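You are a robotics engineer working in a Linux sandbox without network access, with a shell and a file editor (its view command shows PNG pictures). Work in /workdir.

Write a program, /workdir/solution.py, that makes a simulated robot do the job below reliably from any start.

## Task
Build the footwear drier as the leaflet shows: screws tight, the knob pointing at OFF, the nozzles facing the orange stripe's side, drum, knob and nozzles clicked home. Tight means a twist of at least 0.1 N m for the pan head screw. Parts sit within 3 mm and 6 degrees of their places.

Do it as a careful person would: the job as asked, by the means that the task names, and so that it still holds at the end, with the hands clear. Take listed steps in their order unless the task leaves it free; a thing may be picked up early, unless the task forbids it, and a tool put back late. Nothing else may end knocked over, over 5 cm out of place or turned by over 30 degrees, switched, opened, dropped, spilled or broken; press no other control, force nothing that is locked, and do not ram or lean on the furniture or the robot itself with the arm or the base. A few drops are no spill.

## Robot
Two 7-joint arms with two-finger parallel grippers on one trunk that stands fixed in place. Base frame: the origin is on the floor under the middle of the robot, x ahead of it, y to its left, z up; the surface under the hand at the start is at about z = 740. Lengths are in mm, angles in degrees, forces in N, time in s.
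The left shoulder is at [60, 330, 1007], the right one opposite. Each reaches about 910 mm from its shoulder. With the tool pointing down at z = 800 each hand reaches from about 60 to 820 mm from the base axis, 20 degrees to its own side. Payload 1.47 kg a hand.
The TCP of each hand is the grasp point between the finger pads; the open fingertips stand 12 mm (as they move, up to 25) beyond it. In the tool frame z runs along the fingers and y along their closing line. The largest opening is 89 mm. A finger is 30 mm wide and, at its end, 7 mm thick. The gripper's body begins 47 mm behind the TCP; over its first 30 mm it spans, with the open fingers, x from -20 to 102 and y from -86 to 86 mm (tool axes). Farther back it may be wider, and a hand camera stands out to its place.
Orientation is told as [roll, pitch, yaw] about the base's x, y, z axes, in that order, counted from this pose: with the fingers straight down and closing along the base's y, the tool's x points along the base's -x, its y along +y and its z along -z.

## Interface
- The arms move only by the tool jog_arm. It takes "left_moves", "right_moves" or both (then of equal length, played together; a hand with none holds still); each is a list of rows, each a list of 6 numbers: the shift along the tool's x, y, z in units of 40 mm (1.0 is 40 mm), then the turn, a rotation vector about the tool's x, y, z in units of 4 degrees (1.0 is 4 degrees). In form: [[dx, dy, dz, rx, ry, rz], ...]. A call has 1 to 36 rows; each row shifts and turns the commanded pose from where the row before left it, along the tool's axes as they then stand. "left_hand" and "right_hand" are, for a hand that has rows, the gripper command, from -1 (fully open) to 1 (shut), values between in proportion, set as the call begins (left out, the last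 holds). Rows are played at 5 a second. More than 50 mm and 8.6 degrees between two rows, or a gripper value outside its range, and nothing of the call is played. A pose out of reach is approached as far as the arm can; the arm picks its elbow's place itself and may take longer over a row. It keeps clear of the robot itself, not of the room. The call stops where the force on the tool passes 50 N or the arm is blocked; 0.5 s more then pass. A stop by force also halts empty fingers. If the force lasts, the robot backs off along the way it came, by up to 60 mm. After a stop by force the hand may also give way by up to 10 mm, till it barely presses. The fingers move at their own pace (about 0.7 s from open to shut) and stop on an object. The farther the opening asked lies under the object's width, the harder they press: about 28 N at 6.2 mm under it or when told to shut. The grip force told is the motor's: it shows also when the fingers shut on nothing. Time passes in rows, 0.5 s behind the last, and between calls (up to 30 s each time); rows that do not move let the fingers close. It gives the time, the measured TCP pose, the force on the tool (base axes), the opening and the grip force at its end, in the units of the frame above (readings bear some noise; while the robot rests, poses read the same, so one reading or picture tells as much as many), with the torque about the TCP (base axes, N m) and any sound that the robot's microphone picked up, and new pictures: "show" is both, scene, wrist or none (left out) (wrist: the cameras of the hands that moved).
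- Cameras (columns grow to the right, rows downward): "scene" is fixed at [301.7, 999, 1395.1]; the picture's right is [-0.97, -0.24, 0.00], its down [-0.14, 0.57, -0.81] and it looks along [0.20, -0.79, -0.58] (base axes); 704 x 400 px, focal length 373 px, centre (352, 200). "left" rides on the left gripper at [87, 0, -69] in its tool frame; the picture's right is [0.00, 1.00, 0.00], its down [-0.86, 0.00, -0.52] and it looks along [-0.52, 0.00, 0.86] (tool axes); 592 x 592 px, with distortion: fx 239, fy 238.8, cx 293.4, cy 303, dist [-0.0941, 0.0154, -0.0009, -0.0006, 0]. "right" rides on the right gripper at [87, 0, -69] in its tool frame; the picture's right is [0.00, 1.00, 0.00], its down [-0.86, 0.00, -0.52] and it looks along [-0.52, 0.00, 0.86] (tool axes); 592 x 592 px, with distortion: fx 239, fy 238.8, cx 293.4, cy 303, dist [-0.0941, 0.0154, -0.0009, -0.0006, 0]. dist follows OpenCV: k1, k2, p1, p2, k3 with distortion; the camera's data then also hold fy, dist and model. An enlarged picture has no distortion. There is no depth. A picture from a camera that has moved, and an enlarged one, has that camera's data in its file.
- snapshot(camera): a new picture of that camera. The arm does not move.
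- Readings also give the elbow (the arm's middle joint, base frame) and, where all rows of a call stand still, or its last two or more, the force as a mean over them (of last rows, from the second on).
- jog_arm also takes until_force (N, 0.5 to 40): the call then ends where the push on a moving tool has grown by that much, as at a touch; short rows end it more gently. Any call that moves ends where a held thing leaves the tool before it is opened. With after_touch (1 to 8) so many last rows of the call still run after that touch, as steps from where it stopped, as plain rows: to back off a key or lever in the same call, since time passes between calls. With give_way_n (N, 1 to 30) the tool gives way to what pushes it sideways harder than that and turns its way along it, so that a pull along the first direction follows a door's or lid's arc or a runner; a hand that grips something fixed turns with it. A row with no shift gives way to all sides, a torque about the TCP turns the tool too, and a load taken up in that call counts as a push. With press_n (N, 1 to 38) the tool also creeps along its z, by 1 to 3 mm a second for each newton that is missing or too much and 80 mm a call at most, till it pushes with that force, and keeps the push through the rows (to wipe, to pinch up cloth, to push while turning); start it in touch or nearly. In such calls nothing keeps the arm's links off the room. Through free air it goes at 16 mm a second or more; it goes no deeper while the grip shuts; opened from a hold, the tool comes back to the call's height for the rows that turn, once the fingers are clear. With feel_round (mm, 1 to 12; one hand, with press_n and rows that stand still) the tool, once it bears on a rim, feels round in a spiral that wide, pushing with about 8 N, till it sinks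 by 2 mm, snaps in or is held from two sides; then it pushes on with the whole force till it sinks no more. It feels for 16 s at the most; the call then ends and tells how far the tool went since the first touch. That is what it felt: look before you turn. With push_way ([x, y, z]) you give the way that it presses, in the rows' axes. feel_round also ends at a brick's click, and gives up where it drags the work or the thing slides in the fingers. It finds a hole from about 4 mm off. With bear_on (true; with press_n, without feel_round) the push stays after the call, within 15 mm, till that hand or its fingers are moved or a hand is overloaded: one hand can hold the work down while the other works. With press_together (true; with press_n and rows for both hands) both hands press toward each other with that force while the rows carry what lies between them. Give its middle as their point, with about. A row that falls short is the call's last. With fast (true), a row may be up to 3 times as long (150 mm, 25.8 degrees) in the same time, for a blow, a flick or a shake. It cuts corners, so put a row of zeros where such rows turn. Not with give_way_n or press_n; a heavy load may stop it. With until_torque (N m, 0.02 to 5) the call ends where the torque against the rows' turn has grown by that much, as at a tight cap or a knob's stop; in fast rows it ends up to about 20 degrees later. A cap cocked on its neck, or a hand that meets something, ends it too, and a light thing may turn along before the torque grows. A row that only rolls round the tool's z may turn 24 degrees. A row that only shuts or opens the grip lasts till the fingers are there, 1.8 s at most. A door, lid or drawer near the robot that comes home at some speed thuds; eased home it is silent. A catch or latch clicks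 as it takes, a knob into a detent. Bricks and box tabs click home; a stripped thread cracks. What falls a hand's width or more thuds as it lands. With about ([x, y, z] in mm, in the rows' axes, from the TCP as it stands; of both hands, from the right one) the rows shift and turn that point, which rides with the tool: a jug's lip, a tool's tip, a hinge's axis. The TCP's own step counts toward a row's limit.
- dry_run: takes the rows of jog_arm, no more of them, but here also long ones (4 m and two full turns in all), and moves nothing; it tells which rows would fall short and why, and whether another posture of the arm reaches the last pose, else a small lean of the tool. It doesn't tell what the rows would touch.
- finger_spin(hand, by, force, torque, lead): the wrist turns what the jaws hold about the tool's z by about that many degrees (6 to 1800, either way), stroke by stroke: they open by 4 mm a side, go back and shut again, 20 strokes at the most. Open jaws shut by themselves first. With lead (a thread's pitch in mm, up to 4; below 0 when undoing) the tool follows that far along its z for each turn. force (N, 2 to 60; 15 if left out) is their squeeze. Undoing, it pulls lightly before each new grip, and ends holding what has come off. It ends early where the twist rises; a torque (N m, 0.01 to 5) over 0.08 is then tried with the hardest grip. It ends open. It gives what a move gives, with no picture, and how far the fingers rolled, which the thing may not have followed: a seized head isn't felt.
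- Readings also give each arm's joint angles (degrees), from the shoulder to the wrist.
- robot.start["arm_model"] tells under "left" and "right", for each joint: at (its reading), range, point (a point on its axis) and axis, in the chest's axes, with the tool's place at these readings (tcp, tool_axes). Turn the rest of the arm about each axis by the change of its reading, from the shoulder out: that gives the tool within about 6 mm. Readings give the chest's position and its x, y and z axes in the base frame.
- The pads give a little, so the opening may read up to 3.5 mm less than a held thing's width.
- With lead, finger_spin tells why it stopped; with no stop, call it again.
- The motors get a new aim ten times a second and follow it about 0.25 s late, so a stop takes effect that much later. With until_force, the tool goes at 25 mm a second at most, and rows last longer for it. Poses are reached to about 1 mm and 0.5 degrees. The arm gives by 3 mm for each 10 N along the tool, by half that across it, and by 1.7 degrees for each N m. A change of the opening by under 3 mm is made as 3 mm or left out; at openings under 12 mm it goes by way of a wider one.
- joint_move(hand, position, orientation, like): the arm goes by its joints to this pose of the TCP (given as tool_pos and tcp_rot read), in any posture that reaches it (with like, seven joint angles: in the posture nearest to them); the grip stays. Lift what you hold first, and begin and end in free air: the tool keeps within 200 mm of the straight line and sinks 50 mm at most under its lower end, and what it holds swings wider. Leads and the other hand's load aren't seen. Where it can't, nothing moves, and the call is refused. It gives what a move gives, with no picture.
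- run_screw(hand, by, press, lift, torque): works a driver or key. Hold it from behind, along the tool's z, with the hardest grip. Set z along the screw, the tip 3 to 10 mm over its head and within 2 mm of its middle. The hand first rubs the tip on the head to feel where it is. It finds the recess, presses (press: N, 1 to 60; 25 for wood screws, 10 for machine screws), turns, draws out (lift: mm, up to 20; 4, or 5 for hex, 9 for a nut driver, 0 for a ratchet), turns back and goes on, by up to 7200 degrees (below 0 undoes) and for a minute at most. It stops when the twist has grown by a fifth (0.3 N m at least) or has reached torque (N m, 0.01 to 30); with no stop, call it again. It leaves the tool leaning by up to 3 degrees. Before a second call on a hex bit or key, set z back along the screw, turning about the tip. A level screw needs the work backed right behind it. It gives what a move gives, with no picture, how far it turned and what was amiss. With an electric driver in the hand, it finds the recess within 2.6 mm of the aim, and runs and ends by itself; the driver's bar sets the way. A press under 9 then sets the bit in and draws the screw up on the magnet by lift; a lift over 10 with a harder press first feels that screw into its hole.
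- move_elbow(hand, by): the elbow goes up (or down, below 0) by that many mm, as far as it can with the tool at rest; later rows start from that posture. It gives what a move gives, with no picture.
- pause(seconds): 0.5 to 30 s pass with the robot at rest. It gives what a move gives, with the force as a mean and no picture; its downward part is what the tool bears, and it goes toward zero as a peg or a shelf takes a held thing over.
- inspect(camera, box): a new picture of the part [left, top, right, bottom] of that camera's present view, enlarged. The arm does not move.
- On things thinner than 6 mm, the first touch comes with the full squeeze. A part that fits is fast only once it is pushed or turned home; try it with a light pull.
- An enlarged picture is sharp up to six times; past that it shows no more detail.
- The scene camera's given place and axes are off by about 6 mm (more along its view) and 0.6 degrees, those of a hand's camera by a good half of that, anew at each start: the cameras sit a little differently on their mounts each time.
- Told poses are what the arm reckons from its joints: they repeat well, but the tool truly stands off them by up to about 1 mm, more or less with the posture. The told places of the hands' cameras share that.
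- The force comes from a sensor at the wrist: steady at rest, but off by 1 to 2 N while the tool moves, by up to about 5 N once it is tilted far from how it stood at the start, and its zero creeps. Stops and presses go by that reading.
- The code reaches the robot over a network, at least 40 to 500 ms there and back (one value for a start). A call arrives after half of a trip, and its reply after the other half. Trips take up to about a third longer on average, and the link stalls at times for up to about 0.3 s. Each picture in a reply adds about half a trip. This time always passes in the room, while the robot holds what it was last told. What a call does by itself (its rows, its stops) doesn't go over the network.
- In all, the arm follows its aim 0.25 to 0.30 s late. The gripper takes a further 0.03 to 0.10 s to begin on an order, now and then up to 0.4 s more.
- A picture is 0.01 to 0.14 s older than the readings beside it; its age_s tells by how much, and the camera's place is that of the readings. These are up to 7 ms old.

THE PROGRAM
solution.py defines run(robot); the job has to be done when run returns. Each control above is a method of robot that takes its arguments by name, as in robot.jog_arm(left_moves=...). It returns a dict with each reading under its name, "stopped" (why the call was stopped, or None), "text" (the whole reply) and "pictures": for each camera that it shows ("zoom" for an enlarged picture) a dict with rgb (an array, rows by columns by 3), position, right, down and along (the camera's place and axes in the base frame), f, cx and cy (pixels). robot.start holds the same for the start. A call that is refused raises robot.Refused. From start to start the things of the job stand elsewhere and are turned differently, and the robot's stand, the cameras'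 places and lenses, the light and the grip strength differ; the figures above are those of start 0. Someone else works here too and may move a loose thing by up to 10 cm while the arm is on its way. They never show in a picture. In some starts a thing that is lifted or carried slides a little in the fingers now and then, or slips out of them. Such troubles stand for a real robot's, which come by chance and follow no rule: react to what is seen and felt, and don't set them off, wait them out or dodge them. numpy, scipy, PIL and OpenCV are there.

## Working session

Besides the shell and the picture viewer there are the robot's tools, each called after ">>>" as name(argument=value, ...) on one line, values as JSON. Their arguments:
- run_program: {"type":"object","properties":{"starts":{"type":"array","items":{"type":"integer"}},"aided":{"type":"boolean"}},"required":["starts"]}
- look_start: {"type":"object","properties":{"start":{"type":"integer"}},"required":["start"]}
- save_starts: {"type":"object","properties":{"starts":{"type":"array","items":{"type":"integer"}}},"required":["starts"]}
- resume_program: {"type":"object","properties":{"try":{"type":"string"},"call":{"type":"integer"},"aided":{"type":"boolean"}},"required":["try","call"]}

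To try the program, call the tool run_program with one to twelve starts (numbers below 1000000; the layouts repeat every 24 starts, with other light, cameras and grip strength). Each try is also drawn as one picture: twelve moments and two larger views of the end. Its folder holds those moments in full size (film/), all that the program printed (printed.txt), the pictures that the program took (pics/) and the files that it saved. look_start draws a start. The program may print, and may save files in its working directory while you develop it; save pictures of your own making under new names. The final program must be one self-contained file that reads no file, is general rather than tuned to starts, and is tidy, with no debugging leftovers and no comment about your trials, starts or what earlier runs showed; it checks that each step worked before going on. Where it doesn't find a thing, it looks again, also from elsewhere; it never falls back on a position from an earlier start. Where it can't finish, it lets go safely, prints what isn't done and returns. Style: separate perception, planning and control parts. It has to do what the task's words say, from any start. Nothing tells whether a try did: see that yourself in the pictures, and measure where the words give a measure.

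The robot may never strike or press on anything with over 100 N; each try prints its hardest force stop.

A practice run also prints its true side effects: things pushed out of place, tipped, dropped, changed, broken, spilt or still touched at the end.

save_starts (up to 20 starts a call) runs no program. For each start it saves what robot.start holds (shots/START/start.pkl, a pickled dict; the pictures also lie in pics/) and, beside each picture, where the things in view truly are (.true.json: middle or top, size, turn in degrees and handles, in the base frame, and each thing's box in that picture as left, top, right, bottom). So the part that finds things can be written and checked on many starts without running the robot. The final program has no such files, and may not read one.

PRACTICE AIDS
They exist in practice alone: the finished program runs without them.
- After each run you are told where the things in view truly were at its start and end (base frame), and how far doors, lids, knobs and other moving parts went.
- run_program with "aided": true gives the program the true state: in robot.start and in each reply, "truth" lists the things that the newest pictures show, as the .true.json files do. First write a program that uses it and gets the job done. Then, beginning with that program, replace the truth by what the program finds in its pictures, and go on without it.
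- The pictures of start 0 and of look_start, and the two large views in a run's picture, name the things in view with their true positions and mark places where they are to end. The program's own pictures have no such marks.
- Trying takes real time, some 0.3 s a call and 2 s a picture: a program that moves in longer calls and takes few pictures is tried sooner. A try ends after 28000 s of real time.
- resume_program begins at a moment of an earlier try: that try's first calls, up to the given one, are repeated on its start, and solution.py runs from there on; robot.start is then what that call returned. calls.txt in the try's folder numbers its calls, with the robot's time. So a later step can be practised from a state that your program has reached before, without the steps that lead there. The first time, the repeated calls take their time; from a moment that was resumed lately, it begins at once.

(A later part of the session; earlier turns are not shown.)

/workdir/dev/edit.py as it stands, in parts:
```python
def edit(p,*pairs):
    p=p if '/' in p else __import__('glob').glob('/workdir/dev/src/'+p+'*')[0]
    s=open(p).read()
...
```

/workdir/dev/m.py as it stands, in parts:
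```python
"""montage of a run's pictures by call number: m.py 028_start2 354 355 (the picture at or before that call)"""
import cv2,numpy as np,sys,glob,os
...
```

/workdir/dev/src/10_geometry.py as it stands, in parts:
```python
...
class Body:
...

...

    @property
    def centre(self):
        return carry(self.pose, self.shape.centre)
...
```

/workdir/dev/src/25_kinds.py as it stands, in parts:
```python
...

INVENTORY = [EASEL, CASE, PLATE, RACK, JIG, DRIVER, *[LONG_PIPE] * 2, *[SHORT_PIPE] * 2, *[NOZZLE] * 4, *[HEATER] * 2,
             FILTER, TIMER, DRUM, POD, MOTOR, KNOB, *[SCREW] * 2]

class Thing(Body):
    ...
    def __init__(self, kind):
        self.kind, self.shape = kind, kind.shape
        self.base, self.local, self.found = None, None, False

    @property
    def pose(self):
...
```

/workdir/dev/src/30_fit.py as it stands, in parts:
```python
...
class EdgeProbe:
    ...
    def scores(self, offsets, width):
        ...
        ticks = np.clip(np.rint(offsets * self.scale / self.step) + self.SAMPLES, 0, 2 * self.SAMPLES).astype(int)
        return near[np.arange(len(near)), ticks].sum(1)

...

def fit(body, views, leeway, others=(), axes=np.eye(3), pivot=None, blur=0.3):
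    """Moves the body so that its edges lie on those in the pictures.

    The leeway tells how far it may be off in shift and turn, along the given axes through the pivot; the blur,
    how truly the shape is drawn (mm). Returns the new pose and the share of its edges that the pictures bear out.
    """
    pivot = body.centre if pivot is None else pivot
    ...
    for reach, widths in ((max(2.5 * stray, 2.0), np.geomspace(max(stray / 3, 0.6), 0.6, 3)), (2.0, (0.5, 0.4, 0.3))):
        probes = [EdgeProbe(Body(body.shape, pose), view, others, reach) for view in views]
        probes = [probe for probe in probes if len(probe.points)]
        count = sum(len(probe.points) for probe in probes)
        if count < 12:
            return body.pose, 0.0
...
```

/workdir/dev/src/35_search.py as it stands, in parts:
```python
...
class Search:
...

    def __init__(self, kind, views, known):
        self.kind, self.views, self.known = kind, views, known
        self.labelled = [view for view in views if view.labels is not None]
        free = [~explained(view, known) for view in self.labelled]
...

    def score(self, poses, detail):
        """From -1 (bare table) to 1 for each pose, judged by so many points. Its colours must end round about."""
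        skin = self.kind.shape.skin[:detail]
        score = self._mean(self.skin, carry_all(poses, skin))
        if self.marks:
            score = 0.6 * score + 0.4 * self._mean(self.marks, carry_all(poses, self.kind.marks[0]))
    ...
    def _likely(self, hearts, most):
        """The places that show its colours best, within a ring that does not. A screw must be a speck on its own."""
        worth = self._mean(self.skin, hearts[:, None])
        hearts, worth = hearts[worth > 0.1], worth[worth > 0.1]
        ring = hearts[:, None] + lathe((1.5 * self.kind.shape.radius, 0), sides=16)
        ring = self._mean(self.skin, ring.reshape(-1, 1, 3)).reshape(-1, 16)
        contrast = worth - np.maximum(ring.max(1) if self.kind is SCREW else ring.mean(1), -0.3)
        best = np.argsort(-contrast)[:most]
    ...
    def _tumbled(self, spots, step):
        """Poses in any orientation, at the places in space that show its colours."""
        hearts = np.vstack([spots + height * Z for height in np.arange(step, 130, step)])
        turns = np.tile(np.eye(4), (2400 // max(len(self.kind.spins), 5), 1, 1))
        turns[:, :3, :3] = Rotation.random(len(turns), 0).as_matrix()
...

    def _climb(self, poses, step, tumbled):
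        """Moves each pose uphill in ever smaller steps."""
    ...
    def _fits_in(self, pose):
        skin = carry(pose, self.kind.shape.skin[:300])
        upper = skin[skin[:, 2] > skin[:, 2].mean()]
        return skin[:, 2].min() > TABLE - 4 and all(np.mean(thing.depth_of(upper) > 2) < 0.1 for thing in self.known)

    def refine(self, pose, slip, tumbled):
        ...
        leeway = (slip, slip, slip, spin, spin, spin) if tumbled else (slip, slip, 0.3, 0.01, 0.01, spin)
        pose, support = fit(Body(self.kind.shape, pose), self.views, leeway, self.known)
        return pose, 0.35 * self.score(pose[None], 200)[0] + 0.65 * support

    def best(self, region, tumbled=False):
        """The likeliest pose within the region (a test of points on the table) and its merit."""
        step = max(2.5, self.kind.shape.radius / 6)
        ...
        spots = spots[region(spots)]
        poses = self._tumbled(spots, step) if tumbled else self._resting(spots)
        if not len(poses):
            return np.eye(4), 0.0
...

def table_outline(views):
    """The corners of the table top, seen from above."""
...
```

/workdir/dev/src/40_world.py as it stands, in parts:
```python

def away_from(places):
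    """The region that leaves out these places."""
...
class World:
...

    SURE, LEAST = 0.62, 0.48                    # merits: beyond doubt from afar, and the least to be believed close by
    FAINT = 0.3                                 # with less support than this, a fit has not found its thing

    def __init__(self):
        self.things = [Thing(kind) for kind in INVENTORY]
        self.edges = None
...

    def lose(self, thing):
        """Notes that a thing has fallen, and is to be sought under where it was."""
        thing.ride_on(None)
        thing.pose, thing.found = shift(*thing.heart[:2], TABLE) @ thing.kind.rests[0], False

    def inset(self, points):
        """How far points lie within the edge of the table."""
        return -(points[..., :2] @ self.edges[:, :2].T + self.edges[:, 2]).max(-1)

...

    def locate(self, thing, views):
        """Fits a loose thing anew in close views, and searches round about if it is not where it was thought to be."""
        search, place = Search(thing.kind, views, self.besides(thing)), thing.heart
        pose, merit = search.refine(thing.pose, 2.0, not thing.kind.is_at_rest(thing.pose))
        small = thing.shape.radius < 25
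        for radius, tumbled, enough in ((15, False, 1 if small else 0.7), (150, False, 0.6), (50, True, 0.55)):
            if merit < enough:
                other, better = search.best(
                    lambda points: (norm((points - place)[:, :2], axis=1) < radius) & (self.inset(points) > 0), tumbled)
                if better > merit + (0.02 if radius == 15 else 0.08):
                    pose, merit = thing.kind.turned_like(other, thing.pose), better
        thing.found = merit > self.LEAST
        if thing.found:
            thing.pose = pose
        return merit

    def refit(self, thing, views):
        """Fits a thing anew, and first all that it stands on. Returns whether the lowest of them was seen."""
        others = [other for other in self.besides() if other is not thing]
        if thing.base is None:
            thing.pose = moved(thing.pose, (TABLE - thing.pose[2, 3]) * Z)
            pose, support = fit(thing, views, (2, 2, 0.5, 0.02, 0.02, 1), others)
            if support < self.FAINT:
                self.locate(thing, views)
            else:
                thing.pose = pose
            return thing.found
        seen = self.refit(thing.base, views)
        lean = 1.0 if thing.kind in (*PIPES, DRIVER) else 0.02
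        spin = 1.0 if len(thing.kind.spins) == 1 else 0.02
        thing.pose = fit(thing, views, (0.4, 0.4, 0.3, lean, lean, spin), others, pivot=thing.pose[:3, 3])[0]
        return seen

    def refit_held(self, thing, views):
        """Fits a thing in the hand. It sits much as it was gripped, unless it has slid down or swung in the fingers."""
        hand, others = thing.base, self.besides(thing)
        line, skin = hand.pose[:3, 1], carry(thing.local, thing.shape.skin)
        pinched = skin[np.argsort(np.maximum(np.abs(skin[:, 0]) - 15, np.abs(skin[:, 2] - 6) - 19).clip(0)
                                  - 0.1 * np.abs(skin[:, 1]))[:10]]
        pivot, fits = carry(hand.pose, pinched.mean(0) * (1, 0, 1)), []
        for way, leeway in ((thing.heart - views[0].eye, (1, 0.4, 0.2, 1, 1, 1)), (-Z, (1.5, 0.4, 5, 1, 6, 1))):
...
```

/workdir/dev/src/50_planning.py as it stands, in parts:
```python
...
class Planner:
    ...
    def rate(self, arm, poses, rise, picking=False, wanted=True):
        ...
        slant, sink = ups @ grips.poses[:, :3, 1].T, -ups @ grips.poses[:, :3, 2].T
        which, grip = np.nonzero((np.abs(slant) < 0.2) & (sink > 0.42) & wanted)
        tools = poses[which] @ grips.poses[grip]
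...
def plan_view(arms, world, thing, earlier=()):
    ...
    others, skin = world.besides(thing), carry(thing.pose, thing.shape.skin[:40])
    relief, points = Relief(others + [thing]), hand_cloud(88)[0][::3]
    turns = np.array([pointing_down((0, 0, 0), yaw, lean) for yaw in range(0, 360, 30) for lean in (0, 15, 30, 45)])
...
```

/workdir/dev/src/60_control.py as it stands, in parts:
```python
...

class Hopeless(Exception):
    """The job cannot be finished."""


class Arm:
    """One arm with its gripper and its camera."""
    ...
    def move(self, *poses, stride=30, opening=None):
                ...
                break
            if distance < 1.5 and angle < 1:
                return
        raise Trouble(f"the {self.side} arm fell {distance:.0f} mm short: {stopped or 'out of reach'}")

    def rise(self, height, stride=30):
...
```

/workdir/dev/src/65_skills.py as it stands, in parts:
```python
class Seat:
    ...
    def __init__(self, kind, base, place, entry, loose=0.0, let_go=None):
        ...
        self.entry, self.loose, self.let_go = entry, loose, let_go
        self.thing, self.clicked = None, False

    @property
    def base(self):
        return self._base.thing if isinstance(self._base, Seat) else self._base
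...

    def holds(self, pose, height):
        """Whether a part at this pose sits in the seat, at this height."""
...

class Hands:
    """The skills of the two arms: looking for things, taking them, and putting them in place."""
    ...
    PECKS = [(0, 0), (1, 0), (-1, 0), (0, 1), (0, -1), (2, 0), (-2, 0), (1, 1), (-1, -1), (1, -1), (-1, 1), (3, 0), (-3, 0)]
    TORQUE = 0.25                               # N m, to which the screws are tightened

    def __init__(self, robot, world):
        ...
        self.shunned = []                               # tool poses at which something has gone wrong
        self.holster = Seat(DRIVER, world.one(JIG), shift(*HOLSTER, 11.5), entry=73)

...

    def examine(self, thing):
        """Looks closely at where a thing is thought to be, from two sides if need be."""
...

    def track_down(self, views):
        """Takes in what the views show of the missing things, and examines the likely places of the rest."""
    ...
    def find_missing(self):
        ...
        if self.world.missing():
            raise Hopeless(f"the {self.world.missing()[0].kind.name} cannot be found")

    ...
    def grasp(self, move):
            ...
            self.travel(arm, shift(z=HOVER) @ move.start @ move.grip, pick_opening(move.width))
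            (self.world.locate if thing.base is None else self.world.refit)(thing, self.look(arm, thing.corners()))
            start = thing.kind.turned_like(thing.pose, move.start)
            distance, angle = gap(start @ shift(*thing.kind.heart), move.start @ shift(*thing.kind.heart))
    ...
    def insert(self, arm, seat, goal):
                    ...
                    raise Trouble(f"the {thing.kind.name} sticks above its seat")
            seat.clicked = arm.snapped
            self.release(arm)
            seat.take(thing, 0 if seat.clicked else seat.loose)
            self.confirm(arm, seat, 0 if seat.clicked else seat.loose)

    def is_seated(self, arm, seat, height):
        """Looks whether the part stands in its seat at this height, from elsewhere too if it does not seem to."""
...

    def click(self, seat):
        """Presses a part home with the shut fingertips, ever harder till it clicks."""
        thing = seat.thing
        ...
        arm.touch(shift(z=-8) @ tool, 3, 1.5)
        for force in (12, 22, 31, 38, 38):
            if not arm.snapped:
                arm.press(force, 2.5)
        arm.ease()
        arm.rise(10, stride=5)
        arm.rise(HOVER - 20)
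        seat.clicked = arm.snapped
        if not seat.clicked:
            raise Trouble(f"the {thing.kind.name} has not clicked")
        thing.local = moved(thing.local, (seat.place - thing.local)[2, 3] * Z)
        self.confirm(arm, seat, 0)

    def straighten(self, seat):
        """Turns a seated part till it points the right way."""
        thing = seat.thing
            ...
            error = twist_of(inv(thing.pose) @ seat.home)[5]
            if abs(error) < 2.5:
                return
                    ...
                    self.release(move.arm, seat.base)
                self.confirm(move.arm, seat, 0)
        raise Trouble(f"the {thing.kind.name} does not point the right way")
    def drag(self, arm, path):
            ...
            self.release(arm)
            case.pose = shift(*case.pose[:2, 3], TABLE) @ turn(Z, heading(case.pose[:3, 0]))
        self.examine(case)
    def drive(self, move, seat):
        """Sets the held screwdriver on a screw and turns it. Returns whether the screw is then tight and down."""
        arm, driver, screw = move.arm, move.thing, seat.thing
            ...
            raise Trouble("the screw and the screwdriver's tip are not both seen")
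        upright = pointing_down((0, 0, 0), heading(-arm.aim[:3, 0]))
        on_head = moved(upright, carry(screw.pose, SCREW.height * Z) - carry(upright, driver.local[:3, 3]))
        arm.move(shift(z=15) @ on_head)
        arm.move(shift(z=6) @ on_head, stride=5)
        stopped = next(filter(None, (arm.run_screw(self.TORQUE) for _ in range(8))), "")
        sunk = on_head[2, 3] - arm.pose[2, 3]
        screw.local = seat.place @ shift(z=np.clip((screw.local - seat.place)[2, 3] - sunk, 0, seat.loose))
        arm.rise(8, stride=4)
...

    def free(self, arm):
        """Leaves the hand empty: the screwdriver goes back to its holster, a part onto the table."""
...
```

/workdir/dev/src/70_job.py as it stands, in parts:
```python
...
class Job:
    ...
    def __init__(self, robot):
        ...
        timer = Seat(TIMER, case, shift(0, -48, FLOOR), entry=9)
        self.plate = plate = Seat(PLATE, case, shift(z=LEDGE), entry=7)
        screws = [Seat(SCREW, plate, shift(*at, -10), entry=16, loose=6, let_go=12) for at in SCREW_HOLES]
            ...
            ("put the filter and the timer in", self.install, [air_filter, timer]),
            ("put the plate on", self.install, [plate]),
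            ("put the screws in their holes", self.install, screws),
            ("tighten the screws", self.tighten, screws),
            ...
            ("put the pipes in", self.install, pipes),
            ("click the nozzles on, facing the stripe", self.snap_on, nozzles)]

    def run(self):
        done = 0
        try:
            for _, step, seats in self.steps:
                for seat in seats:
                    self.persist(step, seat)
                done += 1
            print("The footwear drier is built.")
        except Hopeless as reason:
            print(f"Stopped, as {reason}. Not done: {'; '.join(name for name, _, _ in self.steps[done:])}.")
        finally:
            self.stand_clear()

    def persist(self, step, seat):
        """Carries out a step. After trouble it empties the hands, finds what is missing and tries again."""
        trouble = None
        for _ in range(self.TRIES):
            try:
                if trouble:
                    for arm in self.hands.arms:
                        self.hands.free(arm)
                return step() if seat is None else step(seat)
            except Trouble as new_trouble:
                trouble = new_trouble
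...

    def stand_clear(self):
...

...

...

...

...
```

```bash
cd /workdir && cp -r dev/src /tmp/src_028 && python3 - <<'E'
import sys; sys.path.insert(0,'/workdir/dev')
from edit import *
# ---- fit with riders
edit('30',
('''def fit(body, views, leeway, others=(), axes=np.eye(3), pivot=None, blur=0.3):
    """Moves the body so that its edges lie on those in the pictures.

    The leeway tells how far it may be off in shift and turn, along the given axes through the pivot; the blur,
    how truly the shape is drawn (mm). Returns the new pose and the share of its edges that the pictures bear out.
    """''',
'''def probe_all(body, riders, pose, views, others, reach):
    """Probes of a body at a new pose, and of the riders that go along with it; their points count in its frame."""
    parts, probes = [Body(part.shape, pose @ inv(body.pose) @ part.pose) for part in (body, *riders)], []
    for part, view in itertools.product(parts, views):
        probe = EdgeProbe(part, view, [other for other in (*parts, *others) if other is not part], reach)
        if len(probe.points):
            probe.points = carry(inv(pose) @ part.pose, probe.points)
            probes.append(probe)
    return probes


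def fit(body, views, leeway, others=(), axes=np.eye(3), pivot=None, blur=0.3, riders=(), fewest=12):
    """Moves the body so that its edges, and those of its riders, lie on the edges in the pictures.

    The leeway tells how far it may be off in shift and turn, along the given axes through the pivot; the blur,
    how truly the shape is drawn (mm). Returns the new pose and its support: the share of the edge points that
    the pictures bear out, or zero if too few are in view.
    """'''),
('''        probes = [EdgeProbe(Body(body.shape, pose), view, others, reach) for view in views]
        probes = [probe for probe in probes if len(probe.points)]
        count = sum(len(probe.points) for probe in probes)
        if count < 12:''',
'''        probes = probe_all(body, riders, pose, views, others, reach)
        count = sum(len(probe.points) for probe in probes)
        if count < fewest:'''),
('''        return near[np.arange(len(near)), ticks].sum(1)''','''        return near[np.arange(len(near)), ticks].sum(1)'''))
# ---- search: in portions, and like a former pose
edit('35',
('''    def score(self, poses, detail):
        """From -1 (bare table) to 1 for each pose, judged by so many points. Its colours must end round about."""
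        skin''','''    def score(self, poses, detail):
        """From -1 (bare table) to 1 for each pose, judged by so many points. Its colours must end round about."""
        if len(poses) > 3000:
            return np.concatenate([self.score(half, detail) for half in np.array_split(poses, 2)])
        skin'''),
('''        worth = self._mean(self.skin, hearts[:, None])
        hearts, worth = hearts[worth > 0.1], worth[worth > 0.1]
        ring = hearts[:, None] + lathe((1.5 * self.kind.shape.radius, 0), sides=16)
        ring = self._mean(self.skin, ring.reshape(-1, 1, 3)).reshape(-1, 16)
''','''        worth = self._mean(self.skin, hearts[:, None])
        hearts, worth = hearts[worth > 0.1], worth[worth > 0.1]
        ring = np.transpose([self._mean(self.skin, hearts[:, None] + spoke)
                             for spoke in lathe((1.5 * self.kind.shape.radius, 0), sides=16)])
'''),
('''        hearts = np.vstack([spots + height * Z for height in np.arange(step, 130, step)])
''','''        hearts = np.vstack([self._likely(spots + height * Z, 60) for height in np.arange(step, 130, step)])
'''),
('''    def _climb(self''','''    def _pushed(self, spots, pose):
        """Poses that are tilted like a former one and about as high, at the spots that show its colours."""
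        heart = carry(pose, self.kind.heart)
        turns = np.array(ROUND) @ moved(pose, -heart)
        return np.vstack([shifted(turns, self._likely(spots + (heart[2] + lift - TABLE) * Z, 200)) for lift in (0, 15)])

    def _climb(self'''),
('''        skin = carry(pose, self.kind.shape.skin[:300])
        upper = skin[skin[:, 2] > skin[:, 2].mean()]
        return skin[:, 2].min() > TABLE - 4 and all(np.mean(thing.depth_of(upper) > 2) < 0.1 for thing in self.known)
''','''        """Whether the thing would neither stick in something there nor, if it is a screw, hang in the air."""
        skin = carry(pose, self.kind.shape.skin[:300])
        depths = np.max([TABLE - skin[:, 2]] + [thing.depth_of(skin) for thing in self.known], axis=0)
        return (skin[:, 2].min() > TABLE - 4 and np.mean(depths[skin[:, 2] > skin[:, 2].mean()] > 2) < 0.1
                and (self.kind is not SCREW or depths.max() > -4))
'''),
('''    def best(self, region, tumbled=False):
        """The likeliest pose within the region (a test of points on the table) and its merit."""''',
'''    def best(self, region, tumbled=False, like=None):
        """The likeliest pose within the region (a test of points) and its merit: at rest, tumbled, or like a former one."""'''),
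('''        poses = self._tumbled(spots, step) if tumbled else self._resting(spots)
''','''        poses = (self._resting(spots) if not tumbled else self._tumbled(spots, step) if like is None
                 else self._pushed(spots, like))
'''))
cut('40','    SURE, LEAST =','    def __init__(self):\n        self.things','''    SURE, LEAST = 0.62, 0.48                    # merits: beyond doubt from afar, and the least to be believed close by
    FAINT = 0.38                                # with less support than this, a fit has not found its thing

''')
cut('40','    def locate(self','    def refit_held','''    def locate(self, thing, views):
        """Fits a loose thing anew in close views, and searches round about if it is not where it was thought to be."""
        if thing.kind is CASE and self.one(PLATE).base is thing:
            return self._locate_closed(thing, self.one(PLATE), views)
        pose, merit = self._sought(thing, views, self.besides(thing))
        thing.found = merit > self.LEAST
        if thing.found:
            thing.pose = pose
        return merit

    def _sought(self, thing, views, known):
        search, place = Search(thing.kind, views, known), thing.heart
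        lying = thing.kind.is_at_rest(thing.pose) and thing.base is None
        pose, merit = search.refine(thing.pose, 2.0, not lying)
        tries = [(15, False, None, 1 if thing.shape.radius < 25 else 0.7), (150, False, None, 0.6), (50, True, None, 0.55)]
        if not lying or thing.corners()[:, 2].min() > TABLE + 5:
            tries.insert(1, (130, True, thing.pose, 0.6))
        for radius, tumbled, like, enough in tries:
            if merit < enough:
                other, better = search.best(
                    lambda points: (norm((points - place)[:, :2], axis=1) < radius) & (self.inset(points) > 0), tumbled, like)
                if better > merit + (0.02 if radius == 15 else 0.08):
                    pose, merit = thing.kind.turned_like(other, thing.pose), better
        return pose, merit

    def _locate_closed(self, case, plate, views):
        """Finds the plate, and then whether the case has gone along with it or has stayed behind."""
        pose, merit = self._sought(plate, views, self.besides(case))
        if merit > self.LEAST:
            under = pose @ inv(plate.local)
            others = [*self.besides(case), Body(PLATE.shape, pose)]
            followed, stayed = (fit(Body(CASE.shape, upright(guess)), views, (2, 2, 0.5, 0.02, 0.02, 1), others)
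                                for guess in (under, case.pose))
            if gap(followed[0], under)[0] < 6 and gap(followed[0], under)[1] < 3 and followed[1] > stayed[1] - 0.1:
                case.pose = followed[0]
            else:
                case.pose, plate.base, plate.pose = stayed[0], None, pose
        return merit

    def refit(self, thing, views):
        """Fits a thing anew, and first all that it stands on. Returns False if one of them is not in its place."""
        riders = [other for other in self.besides() if other.base is thing and other.kind not in LEANING]
        others = [other for other in self.besides() if other is not thing and other not in riders]
        if thing.base is None:
            thing.pose = upright(thing.pose)
            pose, support = fit(thing, views, (2, 2, 0.5, 0.02, 0.02, 1), others, riders=riders, fewest=150)
        elif self.refit(thing.base, views):
            lean = 1.0 if thing.kind in LEANING else 0.02
            spin = 1.0 if len(thing.kind.spins) == 1 else 0.02
            pose, support = fit(thing, views, (0.4, 0.4, 0.3, lean, lean, spin), others, pivot=thing.pose[:3, 3],
                                riders=riders, fewest=40)
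        else:
            return False
        if support > self.FAINT:
            thing.pose = pose
        return not 0 < support <= self.FAINT

''')
edit('40',
('''def away_from(places):''','''def upright(pose):
    """The pose set level on the table."""
    return shift(*pose[:2, 3], TABLE) @ turn(Z, heading(pose[:3, 0]))


def away_from(places):'''),
('''    def lose(self, thing):''','''    def is_covered(self, thing):
        top = carry(thing.pose, thing.kind.height * Z)
        return any(other.hides(top + 400 * Z, top[None] - Z, 0)[0] for other in self.besides() if other is not thing)

    def lose(self, thing):'''))
edit('25',('''
INVENTORY =''','''
LEANING = (*PIPES, DRIVER)                      # these have play in their seats
INVENTORY ='''))
E
cat > /tmp/a.py <<'E'
exec(open('/workdir/dev/replay.py').read())
_fit=fit; F=[]
def fit(b,*a,**k):
    r=_fit(b,*a,**k); F.append(round(r[1],2)); return r
for run in ('028_start0','028_start2'):
  for f in dumps(run,'held')+dumps(run,'measure'):
    W,t,views,truth,arms=replay(f); case=W.one(CASE); plate=W.one(PLATE)
    if not views[0].frames(case.heart[None])[0] or norm(case.heart-views[0].eye)>450: continue
    top=plate if plate.base is case else case
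    F.clear(); t0=time.time(); ok=W.refit(top,views); e=err(top,truth)
    if e is not None and (abs(e[:3]).max()>1.6 or min(F)<.55): print(run[-2:],os.path.basename(f)[:-4],t.kind.name,ok,F,r1(e),round(time.time()-t0,1))
E
python3 /tmp/a.py
```

```text
t0 0182_held motor True [0.53] [-0.1, -1.2, 0.7, -0.5, 0.0] 0.1
t0 0370_held plate True [0.0] [-0.7, -0.4, 0.5, -0.6, 0.0] 0.0
t0 0668_held long pipe True [0.69, 0.67] [0.5, -1.7, 0.4, -0.6, 0.0] 0.3
t2 0143_held motor True [0.51] [-0.9, -0.6, 0.7, -0.4, 0.0] 0.1
t2 0229_held heater True [0.51] [-0.3, 0.2, 0.8, -0.4, 0.0] 0.1
t2 0305_held plate True [0.0] [-0.9, -0.5, 0.5, -0.3, 0.0] 0.0
t2 0331_held screw True [0.0, 0.0] [0.5, -0.4, 0.0, -0.2, 0.0] 0.0
t2 0854_held screw False [0.24] [-23.0, -6.5, -14.1, 8.5, -11.0] 0.1
t2 0859_held screw False [0.26] [-24.5, -7.6, -13.8, 8.2, -11.0] 0.1
t2 0177_measure drum True [0.53] [-0.9, -0.3, 0.4, -0.4, 0.0] 0.1
t2 0190_measure drum True [0.52] [-0.8, -0.3, 0.5, -0.3, 0.0] 0.1
t2 0292_measure timer True [0.6] [-1.7, -0.8, 0.5, -0.5, 0.0] 0.1
t2 0364_measure screw False [0.32] [-23.7, -5.7, -14.2, 8.5, -11.0] 0.1
t2 0369_measure screw False [0.31] [-22.2, -6.8, -14.2, 8.1, -11.0] 0.2
t2 0375_measure screw False [0.31] [-22.6, -7.0, -14.0, 8.2, -11.0] 0.4
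```

```bash
cd /workdir && ls runs/028_start2/d | sed -n '/085/,$p' | head -12 | tr '\n' ' '; cat > /tmp/a.py <<'E'
exec(open('/workdir/dev/replay.py').read())
_fit=fit; F=[]
def fit(b,*a,**k):
    r=_fit(b,*a,**k); F.append(round(r[1],2)); return r
print()
for n,tag,sl in ((364,'measure',slice(0,1)),(375,'measure',slice(2,3)),(375,'measure',slice(4,5)),(375,'measure',slice(0,6)),(435,'survey',slice(1,4))):
    W,t,views,truth,arms=replay('028_start2',n,tag); case=W.one(CASE); plate=W.one(PLATE)
    F.clear(); t0=time.time(); m=W.locate(case,views[sl]); print(n,round(m,2),F[-2:],'on case',plate.base is case,r1(err(plate,truth)),r1(err(case,truth)),round(time.time()-t0,1))
rng=np.random.default_rng(1)
for n in (381,408,637,729,957,1026):
    W,t,views,truth,arms=replay('028_start0',n,'measure'); case=W.one(CASE); plate=W.one(PLATE)
    case.pose=shift(*rng.uniform(-70,70,2),0)@case.pose@turn(Z,rng.uniform(-20,20))
    F.clear(); ok=W.refit(case,views); s=F[-1]; t0=time.time(); m=W.locate(case,views); print(n,ok,s,round(m,2),F[-2:],'on case',plate.base is case,r1(err(plate,truth)),round(time.time()-t0,1))
for n in (192,256,333,357):
    W,t,views,truth,arms=replay('028_start0',n,'measure'); case=W.one(CASE)
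    case.pose=shift(*rng.uniform(-70,70,2),0)@case.pose@turn(Z,rng.uniform(-20,20))
    F.clear(); ok=W.refit(case,views); s=F[-1]; t0=time.time(); m=W.locate(case,views); print(n,ok,s,round(m,2),r1(err(case,truth)),round(time.time()-t0,1))
for n in (807,820,876,932,946,952,957,1012,1026):
    W,t,views,truth,arms=replay('028_start0',n,'measure'); F.clear(); p=t.local.copy(); t.local=shift(z=t.base.kind.height-14+(4.8 if n in(807,932,1012) else 0)); t.base.local=shift(*t.base.local[:3,3]); p=t.local.copy()
    W.measure(t,views); print(n,F,r1(twist_of(inv(p)@t.local)),r1(twist_of(t.base.local)[3:]),r1(t.centre))
E
python3 /tmp/a.py
```

```text
0854_held.pkl 0859_held.pkl 0859_locate.pkl 0859_trouble.pkl 0875_locate.pkl 0880_locate.pkl 0927_survey.pkl 0932_locate.pkl 0942_locate.pkl 0947_locate.pkl 0952_locate.pkl 0995_survey.pkl 
364 0.5 [0.19, 0.38] on case False [9.4, 20.3, -25.3, 178.3, 3.6] [0.8, 1.8, 1.0, 0.7, 0.0] 1.2
375 0.48 [0.25, 0.13] on case True [-22.6, -7.0, -14.0, 8.2, -11.0] [1.7, 0.2, 0.5, -0.8, 0.0] 1.0
375 0.47 [0.27, 0.2] on case True [-22.6, -7.0, -14.0, 8.2, -11.0] [1.7, 0.2, 0.5, -0.8, 0.0] 1.0
375 0.44 [0.23, 0.25] on case True [-22.6, -7.0, -14.0, 8.2, -11.0] [1.7, 0.2, 0.5, -0.8, 0.0] 3.4
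435 0.55 [0.37, 0.44] on case False [2.3, 1.0, -24.5, -179.8, -2.1] [1.0, -0.4, -0.5, -0.2, 0.0] 3.1
381 False 0.14 0.34 [0.18, 0.2] on case True [1.7, 62.6, 0.0, -13.5, 0.0] 1.6
408 False 0.12 0.65 [0.62, 0.09] on case True [1.0, -0.0, -0.1, 179.3, 0.0] 0.6
637 False 0.14 0.37 [0.32, 0.32] on case True [41.8, -12.8, 1.5, 1.3, 0.0] 1.3
729 False 0.17 0.46 [0.32, 0.31] on case True [-66.0, 36.2, 0.3, 1.1, 0.0] 1.1
957 False 0.15 0.45 [0.21, 0.27] on case True [-23.9, 40.2, 1.1, -8.3, 0.0] 3.2
1026 False 0.21 0.4 [0.25, 0.23] on case True [-7.1, -51.4, 1.3, -4.3, 0.0] 1.0
192 False 0.16 0.61 [-0.2, -0.7, 0.5, -0.5, 0.0] 0.5
256 False 0.27 0.33 [-30.6, -1.0, 0.5, 18.8, 0.0] 0.8
333 False 0.19 0.45 [64.5, 31.1, 0.5, 1.2, 0.0] 0.8
357 False 0.24 0.48 [-1.3, -0.3, 0.4, -0.6, 0.0] 0.7
807 [0.7, 0.7, 0.77, 0.78] [-0.1, 0.3, -0.2, 0.3, 0.2, -0.2] [0.0, -0.2, -0.0] [660.0, 299.8, 912.3]
820 [0.72, 0.7, 0.76, 0.75] [0.1, 0.3, -0.1, 0.3, -0.0, -0.2] [-0.1, -0.3, -0.0] [659.3, 300.2, 907.3]
876 [0.67, 0.69, 0.76, 0.78] [0.2, -0.2, 0.1, -0.2, -0.3, -0.1] [-0.5, -0.2, -0.0] [665.1, 159.6, 908.0]
932 [0.68, 0.68, 0.75, 0.78] [0.3, 0.0, 0.3, 0.1, 0.1, -1.1] [0.1, -0.8, -0.0] [561.4, 293.5, 973.7]
946 [0.73, 0.68, 0.68, 0.74] [-0.2, -0.3, 0.6, -0.1, -0.0, 1.1] [-0.3, 0.1, 0.0] [559.9, 295.7, 968.5]
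952 [0.7, 0.67, 0.67, 0.69] [-0.1, -0.1, 0.1, -0.2, -0.1, 1.0] [-0.3, 0.1, 0.0] [560.1, 296.0, 968.4]
957 [0.69, 0.66, 0.6, 0.62] [-0.1, -0.0, 0.9, -0.3, -0.4, 1.4] [-0.1, 0.1, 0.0] [560.6, 296.2, 969.1]
1012 [0.67, 0.68, 0.68, 0.68] [0.3, 0.1, 0.1, 0.2, -0.9, 0.8] [-0.6, 0.1, 0.0] [564.5, 155.2, 972.9]
1026 [0.67, 0.66, 0.66, 0.72] [-0.3, -0.1, 0.2, -0.1, 0.2, 0.7] [-0.3, 0.1, 0.0] [565.9, 156.0, 968.0]
```

```bash
cd /workdir && python3 - <<'E'
import sys; sys.path.insert(0,'/workdir/dev')
from edit import *
cut('35','    def _pushed(self','    def _climb(self','')
edit('35',
('''    def best(self, region, tumbled=False, like=None):
        """The likeliest pose within the region (a test of points) and its merit: at rest, tumbled, or like a former one."""''','''    def best(self, region, tumbled=False):
        """The likeliest pose within the region (a test of points on the table) and its merit."""'''),
('''        poses = (self._resting(spots) if not tumbled else self._tumbled(spots, step) if like is None
                 else self._pushed(spots, like))
''','''        poses = self._tumbled(spots, step) if tumbled else self._resting(spots)
'''),
('''def table_outline(views):''','''class Chase:
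    """Follows a large thing that has been pushed away, and perhaps tilted, by the rims on its upper side."""

    def __init__(self, shape, views):
        self.shape, self.views = shape, views
        rims = shape.edges[shape.creases & (np.abs(shape.edges[:, 5]) < 0.1)]
        rims = np.random.default_rng(0).permutation(rims)
        self.rims = rims[~Body(shape, np.eye(4)).hides(1e4 * Z, rims[:, :3])][:, :6].astype(np.float32)
        self.fields = [[self._field(view, blur) for view in views] for blur in (5.0, 3.0, 1.5)]

    @staticmethod
    def _field(view, blur):
        """The edges that the view shows, as complex numbers that have twice the angle of the edges' normals."""
        image = cv2.GaussianBlur(view.rgb.astype(np.float32), (0, 0), 0.8)
        squares = ((cv2.Sobel(image, -1, 1, 0) + 1j * cv2.Sobel(image, -1, 0, 1)) ** 2).sum(2)
        field = squares / (np.abs(squares) + 40 ** 2) * ~explained(view, ())
        return (cv2.GaussianBlur(field.real, (0, 0), blur) + 1j * cv2.GaussianBlur(field.imag, (0, 0), blur)).astype(np.complex64)

    def _scores(self, poses, level, detail):
        if len(poses) > 2000:
            return np.concatenate([self._scores(half, level, detail) for half in np.array_split(poses, 2)])
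        poses, rims, total = poses.astype(np.float32), self.rims[:detail], 0
        points, ends = carry_all(poses, rims[:, :3]), carry_all(poses, rims[:, :3] + rims[:, 3:])
        for view, field in zip(self.views, self.fields[level]):
            way = (view.project(ends) - view.project(points)) @ (1, -1j)
            total = total - (view.sample(field, points) * way ** 2 / (np.abs(way) ** 2 + 1e-6)).real.mean(1)
        return total

    def poses(self, former, tilting):
        """Likely poses within 12 cm of the former one."""
        centre, random = carry(former, self.shape.centre), np.random.default_rng(0)
        steps = box(np.arange(-120, 121, 8), np.arange(-120, 121, 8), (0, 14)[:1 + tilting])
        turned = np.array([about(centre, turn(Z, yaw)) @ former for yaw in range(-48, 49, 4)])
        poses = shifted(turned, steps[norm(steps[:, :2], axis=1) < 125])
        scores, spread = self._scores(poses, 0, 100), (8, 8, 9 * tilting, 6 * tilting, 6 * tilting, 4)
        for _ in range(8):
            pose = poses[scores.argmax()]
            scores[np.abs((poses - pose)[:, :2] / (0.12, 0.12, 1, 14)).max((1, 2)) < 1] = -1
            for level, size in ((0, 1), (0, 0.7), (0, 0.5), (1, 0.4), (1, 0.3), (1, 0.2), (2, 0.15), (2, 0.1)):
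                twists, centre = GUESSES[:300] * spread * size, carry(pose, self.shape.centre)
                trials = np.tile(np.eye(4), (len(twists), 1, 1))
                trials[:, :3, :3] = Rotation.from_rotvec(np.radians(twists[:, 3:])).as_matrix()
                trials = moved(trials @ moved(pose, -centre), centre + twists[:, :3])
                pose = trials[self._scores(trials, level, 200).argmax()]
            yield pose


def table_outline(views):'''))
cut('40','    def _sought(self','    def _locate_closed','''    def _sought(self, thing, views, known):
        search, place = Search(thing.kind, views, known), thing.heart
        pose, merit = search.refine(thing.pose, 2.0, not thing.kind.is_at_rest(thing.pose))
        if merit < 0.6 and thing.kind in (CASE, PLATE, JIG):
            chase, tilting = Chase(thing.shape, search.labelled), thing.kind is PLATE
            pose, merit = max([(pose, merit)] + [search.refine(guess, 2.0, tilting) for guess in chase.poses(thing.pose, tilting)],
                              key=lambda result: result[1])
        small = thing.shape.radius < 25
        for radius, tumbled, enough in ((15, False, 1 if small else 0.7), (150, False, 0.6), (50, True, 0.55)):
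            if merit < enough:
                other, better = search.best(
                    lambda points: (norm((points - place)[:, :2], axis=1) < radius) & (self.inset(points) > 0), tumbled)
                if better > merit + (0.02 if radius == 15 else 0.08):
                    pose, merit = thing.kind.turned_like(other, thing.pose), better
        return pose, merit

''')
s=open('/tmp/a.py').read(); open('/tmp/a.py','w').write(s[:s.index('for n in (807')])
E
python3 /tmp/a.py
```

```text
364 0.54 [0.22, 0.44] on case False [5.1, -0.6, -13.8, -4.8, 3.5] [0.6, 2.0, 1.2, 0.8, 0.0] 1.8
375 0.73 [0.42, 0.56] on case False [-0.9, -0.6, 0.2, 0.3, 0.3] [1.7, 0.4, 0.4, 0.1, 0.0] 1.1
375 0.62 [0.3, 0.64] on case False [-0.1, 0.8, -0.3, 0.3, 0.2] [0.6, 1.2, 0.2, 0.3, 0.0] 1.1
375 0.64 [0.3, 0.52] on case False [-0.6, -0.2, 0.3, 0.2, 0.2] [0.7, 1.2, 0.4, 0.4, 0.0] 3.2
435 0.76 [0.29, 0.57] on case False [-1.3, 0.1, -0.3, 0.2, -0.0] [0.8, -0.5, -0.9, -0.0, 0.0] 3.0
381 False 0.14 0.7 [0.72, 0.16] on case True [-0.0, 0.5, -0.7, 0.6, 0.0] 1.7
408 False 0.12 0.67 [0.62, 0.09] on case True [1.5, 0.8, -0.1, -0.7, 0.0] 1.2
637 False 0.14 0.59 [0.62, 0.14] on case True [-2.0, 1.6, 1.2, -0.4, 0.0] 1.8
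729 False 0.17 0.56 [0.64, 0.16] on case True [-1.4, 0.6, -0.8, -0.5, 0.0] 1.6
957 False 0.15 0.56 [0.53, 0.14] on case True [0.5, -0.5, 0.8, -0.8, 0.0] 4.6
1026 False 0.21 0.53 [0.52, 0.21] on case True [0.1, 1.1, 0.2, -0.5, 0.0] 1.9
192 False 0.16 0.61 [-0.2, -0.8, 0.5, -0.5, 0.0] 1.2
256 False 0.27 0.52 [0.2, 1.3, 0.5, -0.4, 0.0] 1.9
333 False 0.19 0.53 [-0.5, -0.3, 0.6, -0.4, 0.0] 1.9
357 False 0.24 0.5 [-0.4, -0.3, 0.5, -0.5, 0.0] 1.7
```

```bash
cd /workdir && python3 - <<'E'
import sys; sys.path.insert(0,'/workdir/dev')
from edit import *
edit('35',
('''    def __init__(self, kind, views, known):
        self.kind, self.views, self.known = kind, views, known
''','''    def __init__(self, kind, views, known, riders=()):
        self.kind, self.views, self.known, self.riders = kind, views, known, riders       # riders: in the thing's frame
'''),
('''        pose, support = fit(Body(self.kind.shape, pose), self.views, leeway, self.known)
        return pose, 0.35 * self.score(pose[None], 200)[0] + 0.65 * support
''','''        riders = [Body(rider.shape, pose @ rider.pose) for rider in self.riders]
        pose, support = fit(Body(self.kind.shape, pose), self.views, leeway, self.known, riders=riders)
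        return pose, support if riders else 0.35 * self.score(pose[None], 200)[0] + 0.65 * support
'''))
edit('40',
('''        search, place = Search(thing.kind, views, known), thing.heart
''','''        riders = [Body(other.shape, inv(thing.pose) @ other.pose) for other in self.besides()
                  if other is not thing and other.rides_on(thing)]
        search, place = Search(thing.kind, views, known, riders), thing.heart
'''),
('''        self.base, self.local, self.found = None, None, False
''','''        self.base, self.local, self.found = None, None, False
        self.fast = False                       # whether it has been clicked or screwed home
'''),
('''        thing.ride_on(None)
        thing.pose, thing.found = shift(*thing.heart[:2], TABLE) @ thing.kind.rests[0], False
''','''        thing.ride_on(None)
        thing.pose, thing.found = shift(*thing.heart[:2], TABLE) @ thing.kind.rests[0], False
        for rider in self.things:
            if rider.base is thing:
                self.lose(rider)
'''))
# ---- control
edit('60',
('''            if distance < 1.5 and angle < 1:
                return
        raise Trouble(f"the {self.side} arm fell {distance:.0f} mm short: {stopped or 'out of reach'}")''',
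'''            if distance < 1.5 and angle < 1:
                return
        if stopped or distance > 3.5 or angle > 2:
            raise Trouble(f"the {self.side} arm fell {distance:.0f} mm short: {stopped or 'out of reach'}")'''))
edit('50',
('''        which, grip = np.nonzero((np.abs(slant) < 0.2) & (sink > 0.42) & wanted)''',
'''        steepest = 0.2 if self.kind.is_at_rest(poses[0]) else 0.4
        which, grip = np.nonzero((np.abs(slant) < steepest) & (sink > 0.42) & wanted)'''),
('''    relief, points = Relief(others + [thing]), hand_cloud(88)[0][::3]''','''    relief, points = Relief(world.besides() + [thing]), hand_cloud(88)[0][::3]'''))
cut('65','        self.thing, self.clicked = None, False\n\n    @property\n    def base','    @property\n    def home','''        self.thing = None

    @property
    def base(self):
        return self._base.thing if isinstance(self._base, Seat) else self._base

    @property
    def is_filled(self):
        return self.thing is not None and self.thing.base is self.base is not None

''')
cut('65','    def holds(self, pose, height)','class Hands','''    def holds(self, thing):
        """Whether a part sits in the seat, loose or fast."""
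        error = twist_of(inv(self.home) @ self.kind.turned_like(thing.pose, self.home))
        return norm(error[:2]) < 3 and -4 < error[2] < self.loose + 4 and norm(error[3:5]) < (12 if self.let_go else 6)

    def take(self, thing):
        """Notes that the part is in the seat, turned as it is."""
        keyed = len(self.kind.spins) == 1 and self.loose
        yaw = twist_of(inv(self.home) @ thing.pose)[5] if keyed else 0
        self.thing, thing.base = thing, self.base
        thing.local = self.place @ shift(z=0 if thing.fast else self.loose) @ turn(Z, yaw)


''')
cut('65','    def examine(self, thing)','    def track_down','''    def overlook(self, thing, earlier, *clouds):
        """Views of a thing from a good side, other than that of the earlier views."""
        arm, tool = plan_view(self.arms, self.world, thing, [view.eye for view in earlier])
        if arm is None:
            return []
        self.travel(arm, tool, Arm.WIDEST)
        return self.look(arm, *clouds or [thing.corners()])

    def examine(self, thing):
        """Looks closely at where a thing is thought to be, from two sides if it is large or in doubt."""
        views = self.overlook(thing, [])
        if views and (thing.kind in (CASE, PLATE) or self.world.locate(thing, views) < World.SURE):
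            self.world.locate(thing, views + self.overlook(thing, views))

''')
edit('65',
('''            raise Hopeless(f"the {self.world.missing()[0].kind.name} cannot be found")''','''            raise Trouble(f"the {self.world.missing()[0].kind.name} cannot be found")'''),
('''            (self.world.locate if thing.base is None else self.world.refit)(thing, self.look(arm, thing.corners()))
''','''            views = self.look(arm, thing.corners())
            if thing.base is None:
                self.world.locate(thing, views)
            elif not self.world.refit(thing, views):
                raise Trouble(f"the {thing.kind.name} is not where it was")
'''),
('''            seat.clicked = arm.snapped
            self.release(arm)
            seat.take(thing, 0 if seat.clicked else seat.loose)
            self.confirm(arm, seat, 0 if seat.clicked else seat.loose)
''','''            thing.fast = arm.snapped
            self.release(arm)
            seat.take(thing)
            self.confirm(arm, seat)
'''))
cut('65','    def is_seated(self','    def click(self','''    def is_seated(self, seat, views):
        """Whether the views show the part in its seat. If they do not seem to, it is looked at from two more sides."""
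        thing = seat.thing
        for attempt in range(3):
            seat.take(thing)
            if attempt:
                views = self.overlook(thing, views) + views[:2 * (attempt - 1)]
            seated = self.world.measure(thing, views) and seat.holds(thing)
            seat.take(thing)
            if seated:
                return True
        return False

    def confirm(self, arm, seat):
        if not self.is_seated(seat, self.look(arm, seat.thing.corners())):
            raise Trouble(f"the {seat.kind.name} is not in its seat")

    def check(self, stand, seats):
        """Looks whether the case or the jig is still in its place, and all that shows of the parts seated on it."""
        def showing():
            return (seat for seat in seats
                    if seat.is_filled and seat.thing.rides_on(stand) and not self.world.is_covered(seat.thing))

        views = self.overlook(stand, [], stand.corners(), *(seat.thing.corners() for seat in showing()))
        plate = self.world.one(PLATE)
        if not self.world.refit(plate if plate.base is stand else stand, views[:1]):
            self.examine(stand)
        for seat in showing():
            thing = seat.thing
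            zooms = [view for view in views[1:] if view.frames(thing.corners()).all()]
            if stand.found and not self.is_seated(seat, views[:1] + sorted(zooms, key=lambda view: view.focal)[-1:]):
                thing.ride_on(None)
                self.examine(thing)

''')
cut('65','        for force in (12, 22, 31, 38, 38)','    def straighten','''        for force in (12, 22, 31, 38, 38):
            if not arm.snapped:
                arm.press(force, 2.5)
        arm.ease()
        sunk = tool[2, 3] - arm.pose[2, 3]
        arm.rise(10, stride=5)
        arm.rise(HOVER - 20)
        thing.fast = arm.snapped or (thing in self.pressed and sunk > seat.loose - 2)
        self.pressed.append(thing)
        self.confirm(arm, seat)
        if not thing.fast:
            raise Trouble(f"the {thing.kind.name} has not clicked")

''')
edit('65',
('''        """Presses a part home with the shut fingertips, ever harder till it clicks."""''',
'''        """Presses a part home with the shut fingertips till it clicks, or for a second time with all force."""'''),
('''        self.holster =''','''        self.pressed = []                               # the parts that have been pressed home
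        self.holster ='''),
('''            if abs(error) < 2.5:''','''            if abs(error) < 3:'''),
('''                self.confirm(move.arm, seat, 0)''','''                self.confirm(move.arm, seat)'''),
('''            case.pose = shift(*case.pose[:2, 3], TABLE) @ turn(Z, heading(case.pose[:3, 0]))''','''            case.pose = upright(case.pose)'''),
('''        upright = pointing_down((0, 0, 0), heading(-arm.aim[:3, 0]))
        on_head = moved(upright, carry(screw.pose, SCREW.height * Z) - carry(upright, driver.local[:3, 3]))
''','''        plumb, head = pointing_down((0, 0, 0), heading(-arm.aim[:3, 0])), carry(seat.home, SCREW.height * Z)
        screw.local = seat.place @ shift(z=seat.loose - seat.sunk)
        on_head = moved(plumb, carry(screw.pose, SCREW.height * Z) - carry(plumb, driver.local[:3, 3]))
'''))
cut('65','        sunk = on_head[2, 3] - arm.pose[2, 3]\n        screw.local','    def free(self','''        lowest = arm.pose
        arm.rise(8, stride=4)
        arm.rise(22)
        views = self.look(arm, np.vstack([screw.corners(), driver.pose[:3, 3] + 30 * Z]))
        self.world.refit_held(driver, views)
        proud = carry(lowest, driver.local[:3, 3])[2] + self.RECESS - head[2]
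        seat.sunk = np.clip(seat.loose - proud, 0, seat.loose)
        screw.local = seat.place @ shift(z=seat.loose - seat.sunk)
        screw.fast = self.world.measure(screw, views) and "grown" in stopped and proud < 2.5

''')
edit('65',('''Returns whether the screw is then tight and down."""''','''The screw is fast if it is then tight and down."""'''),
('''    TORQUE = 0.25                               # N m, to which the screws are tightened
''','''    TORQUE, RECESS = 0.25, 5                    # N m to which a screw is tightened; how deep the driver sits in its head
'''),
('''        self.thing = None

    @property
    def base''','''        self.thing, self.sunk = None, 0.0       # the part in it, and how far that has been screwed in

    @property
    def base'''),
('''shift(z=0 if thing.fast else self.loose) @ turn(Z, yaw)''','''shift(z=0 if thing.fast else self.loose - self.sunk) @ turn(Z, yaw)'''))
# ---- job
edit('70',
('''        self.plate = plate = Seat''','''        plate = Seat'''),
('''            ("put the plate on", self.install, [plate]),
''','''            ("check the inside", self.check_inside, [None]),
            ("put the plate on", self.install, [plate]),
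'''),
('''self.snap_on, nozzles)]
''','''self.snap_on, nozzles),
            ("check the drier", self.check_last, [None])]
        self.seats = [seat for _, _, seats in self.steps for seat in seats if seat]
'''))
cut('70','    def run(self):','    def stand_clear','''    def run(self):
        """Goes through the steps. After trouble it looks what is amiss and starts over, passing what is still done."""
        troubles, at = collections.Counter(), (0, None)
        while True:
            try:
                if troubles:
                    self.recover()
                for index, (_, step, seats) in enumerate(self.steps):
                    for seat in seats:
                        at = index, seat
                        step() if seat is None else step(seat)
                print("The footwear drier is built.")
                break
            except Trouble as trouble:
                troubles[at] += 1
                if troubles[at] >= self.TRIES:
                    print(f"Stopped, as {trouble}. Not done: {'; '.join(step[0] for step in self.steps[at[0]:])}.")
                    break
        self.stand_clear()

    def recover(self):
        for arm in self.hands.arms:
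            self.hands.free(arm)
        if self.world.one(CASE).found:
            self.hands.check(self.world.one(CASE), self.seats)
        if self.hands.holster.is_filled:
            self.hands.check(self.world.one(JIG), self.seats)

    def check_inside(self):
        if self.world.one(PLATE).base is None:
            self.check(self.world.one(CASE), self.seats[:6])

    def check_last(self):
        self.check(self.world.one(JIG), [self.hands.holster])
        self.check(self.world.one(CASE), self.seats)
        for seat in self.seats:
            if seat.kind in (KNOB, NOZZLE):
                self.hands.straighten(seat)

    def check(self, stand, seats):
        self.hands.check(stand, seats)
        for seat in seats:
            if not seat.is_filled:
                raise Trouble(f"the {seat.kind.name} has left its seat")

''')
edit('70',
('''        for _ in range(14):
            hands.find_missing()
''','''        for _ in range(14 if self.world.one(PLATE).base is None else 0):
            hands.find_missing()
'''),
('''        for arm in hands.arms:
            hands.free(arm)
        for _ in range(12):
            if seat.thing is not None and seat.thing.base is seat.base:
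                return
''','''        for _ in range(12):
            for arm in () if seat.is_filled else hands.arms:
                hands.free(arm)
            if seat.is_filled:
                return
'''),
('''                if seat.holds(part.pose, seat.loose):
                    return seat.take(part, seat.loose)
''','''                if seat.holds(part):
                    return seat.take(part)
'''),
('''        if not seat.clicked:
''','''        if not seat.thing.fast:
'''),
('''        for _ in range(5):
            if driver.base not in''','''        for _ in range(5):
            if seat.thing.fast:
                return
            if driver.base not in'''),
('''            if (driver.base is move.arm or hands.grasp(move)) and hands.drive(move, seat):
                return
''','''            if driver.base is move.arm or hands.grasp(move):
                hands.drive(move, seat)
'''),
('''    def carry_out(self, move, seat=None):
        if self.hands.grasp(move):
''','''    def carry_out(self, move, seat=None):
        if self.hands.grasp(move):
            move.thing.fast = False
'''))
edit('60',('''class Hopeless(Exception):
    """The job cannot be finished."""


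''',''))
E
grep -n "Hopeless\|clicked" dev/src/*.py
```

```text
dev/src/60_control.py:11:class Hopeless(Exception):
dev/src/65_skills.py:7:    loose   the height at which it comes to rest, before it is clicked or screwed home
dev/src/65_skills.py:14:        self.thing, self.clicked = None, False
dev/src/65_skills.py:189:            raise Hopeless(f"the {self.world.missing()[0].kind.name} cannot be found")
dev/src/65_skills.py:299:            seat.clicked = arm.snapped
dev/src/65_skills.py:301:            seat.take(thing, 0 if seat.clicked else seat.loose)
dev/src/65_skills.py:302:            self.confirm(arm, seat, 0 if seat.clicked else seat.loose)
dev/src/65_skills.py:324:            thing, seat.thing, seat.clicked = seat.thing, None, False
dev/src/65_skills.py:345:        seat.clicked = arm.snapped
dev/src/65_skills.py:346:        if not seat.clicked:
dev/src/65_skills.py:347:            raise Trouble(f"the {thing.kind.name} has not clicked")
dev/src/70_job.py:51:        except Hopeless as reason:
dev/src/70_job.py:67:        raise Hopeless(str(trouble))
dev/src/70_job.py:132:        if not seat.clicked:Traceback (most recent call last):
  File "<stdin>", line 15, in <module>
  File "/workdir/dev/edit.py", line 5, in edit
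    assert s.count(a)==1,(s.count(a),a); s=s.replace(a,b)
           ^^^^^^^^^^^^^
AssertionError: (0, '        self.base, self.local, self.found = None, None, False\n')
```

```bash
ls -t /tmp/bash_jobs.$UID/ | head -3; d=/tmp/bash_jobs.$UID/$(ls -t /tmp/bash_jobs.$UID/ | sed -n 2p); ls -la $d; grep -n "class Thing" /workdir/dev/src/*
```

```text
f0496ad944c0
total 12
drwx------ 3 agent agent 4096 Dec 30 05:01 .
drwxrwxrwt 5 root  root  4096 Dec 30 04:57 ..
drwx------ 2 agent agent 4096 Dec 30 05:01 f0496ad944c0
/workdir/dev/src/25_kinds.py:93:class Thing(Body):
```

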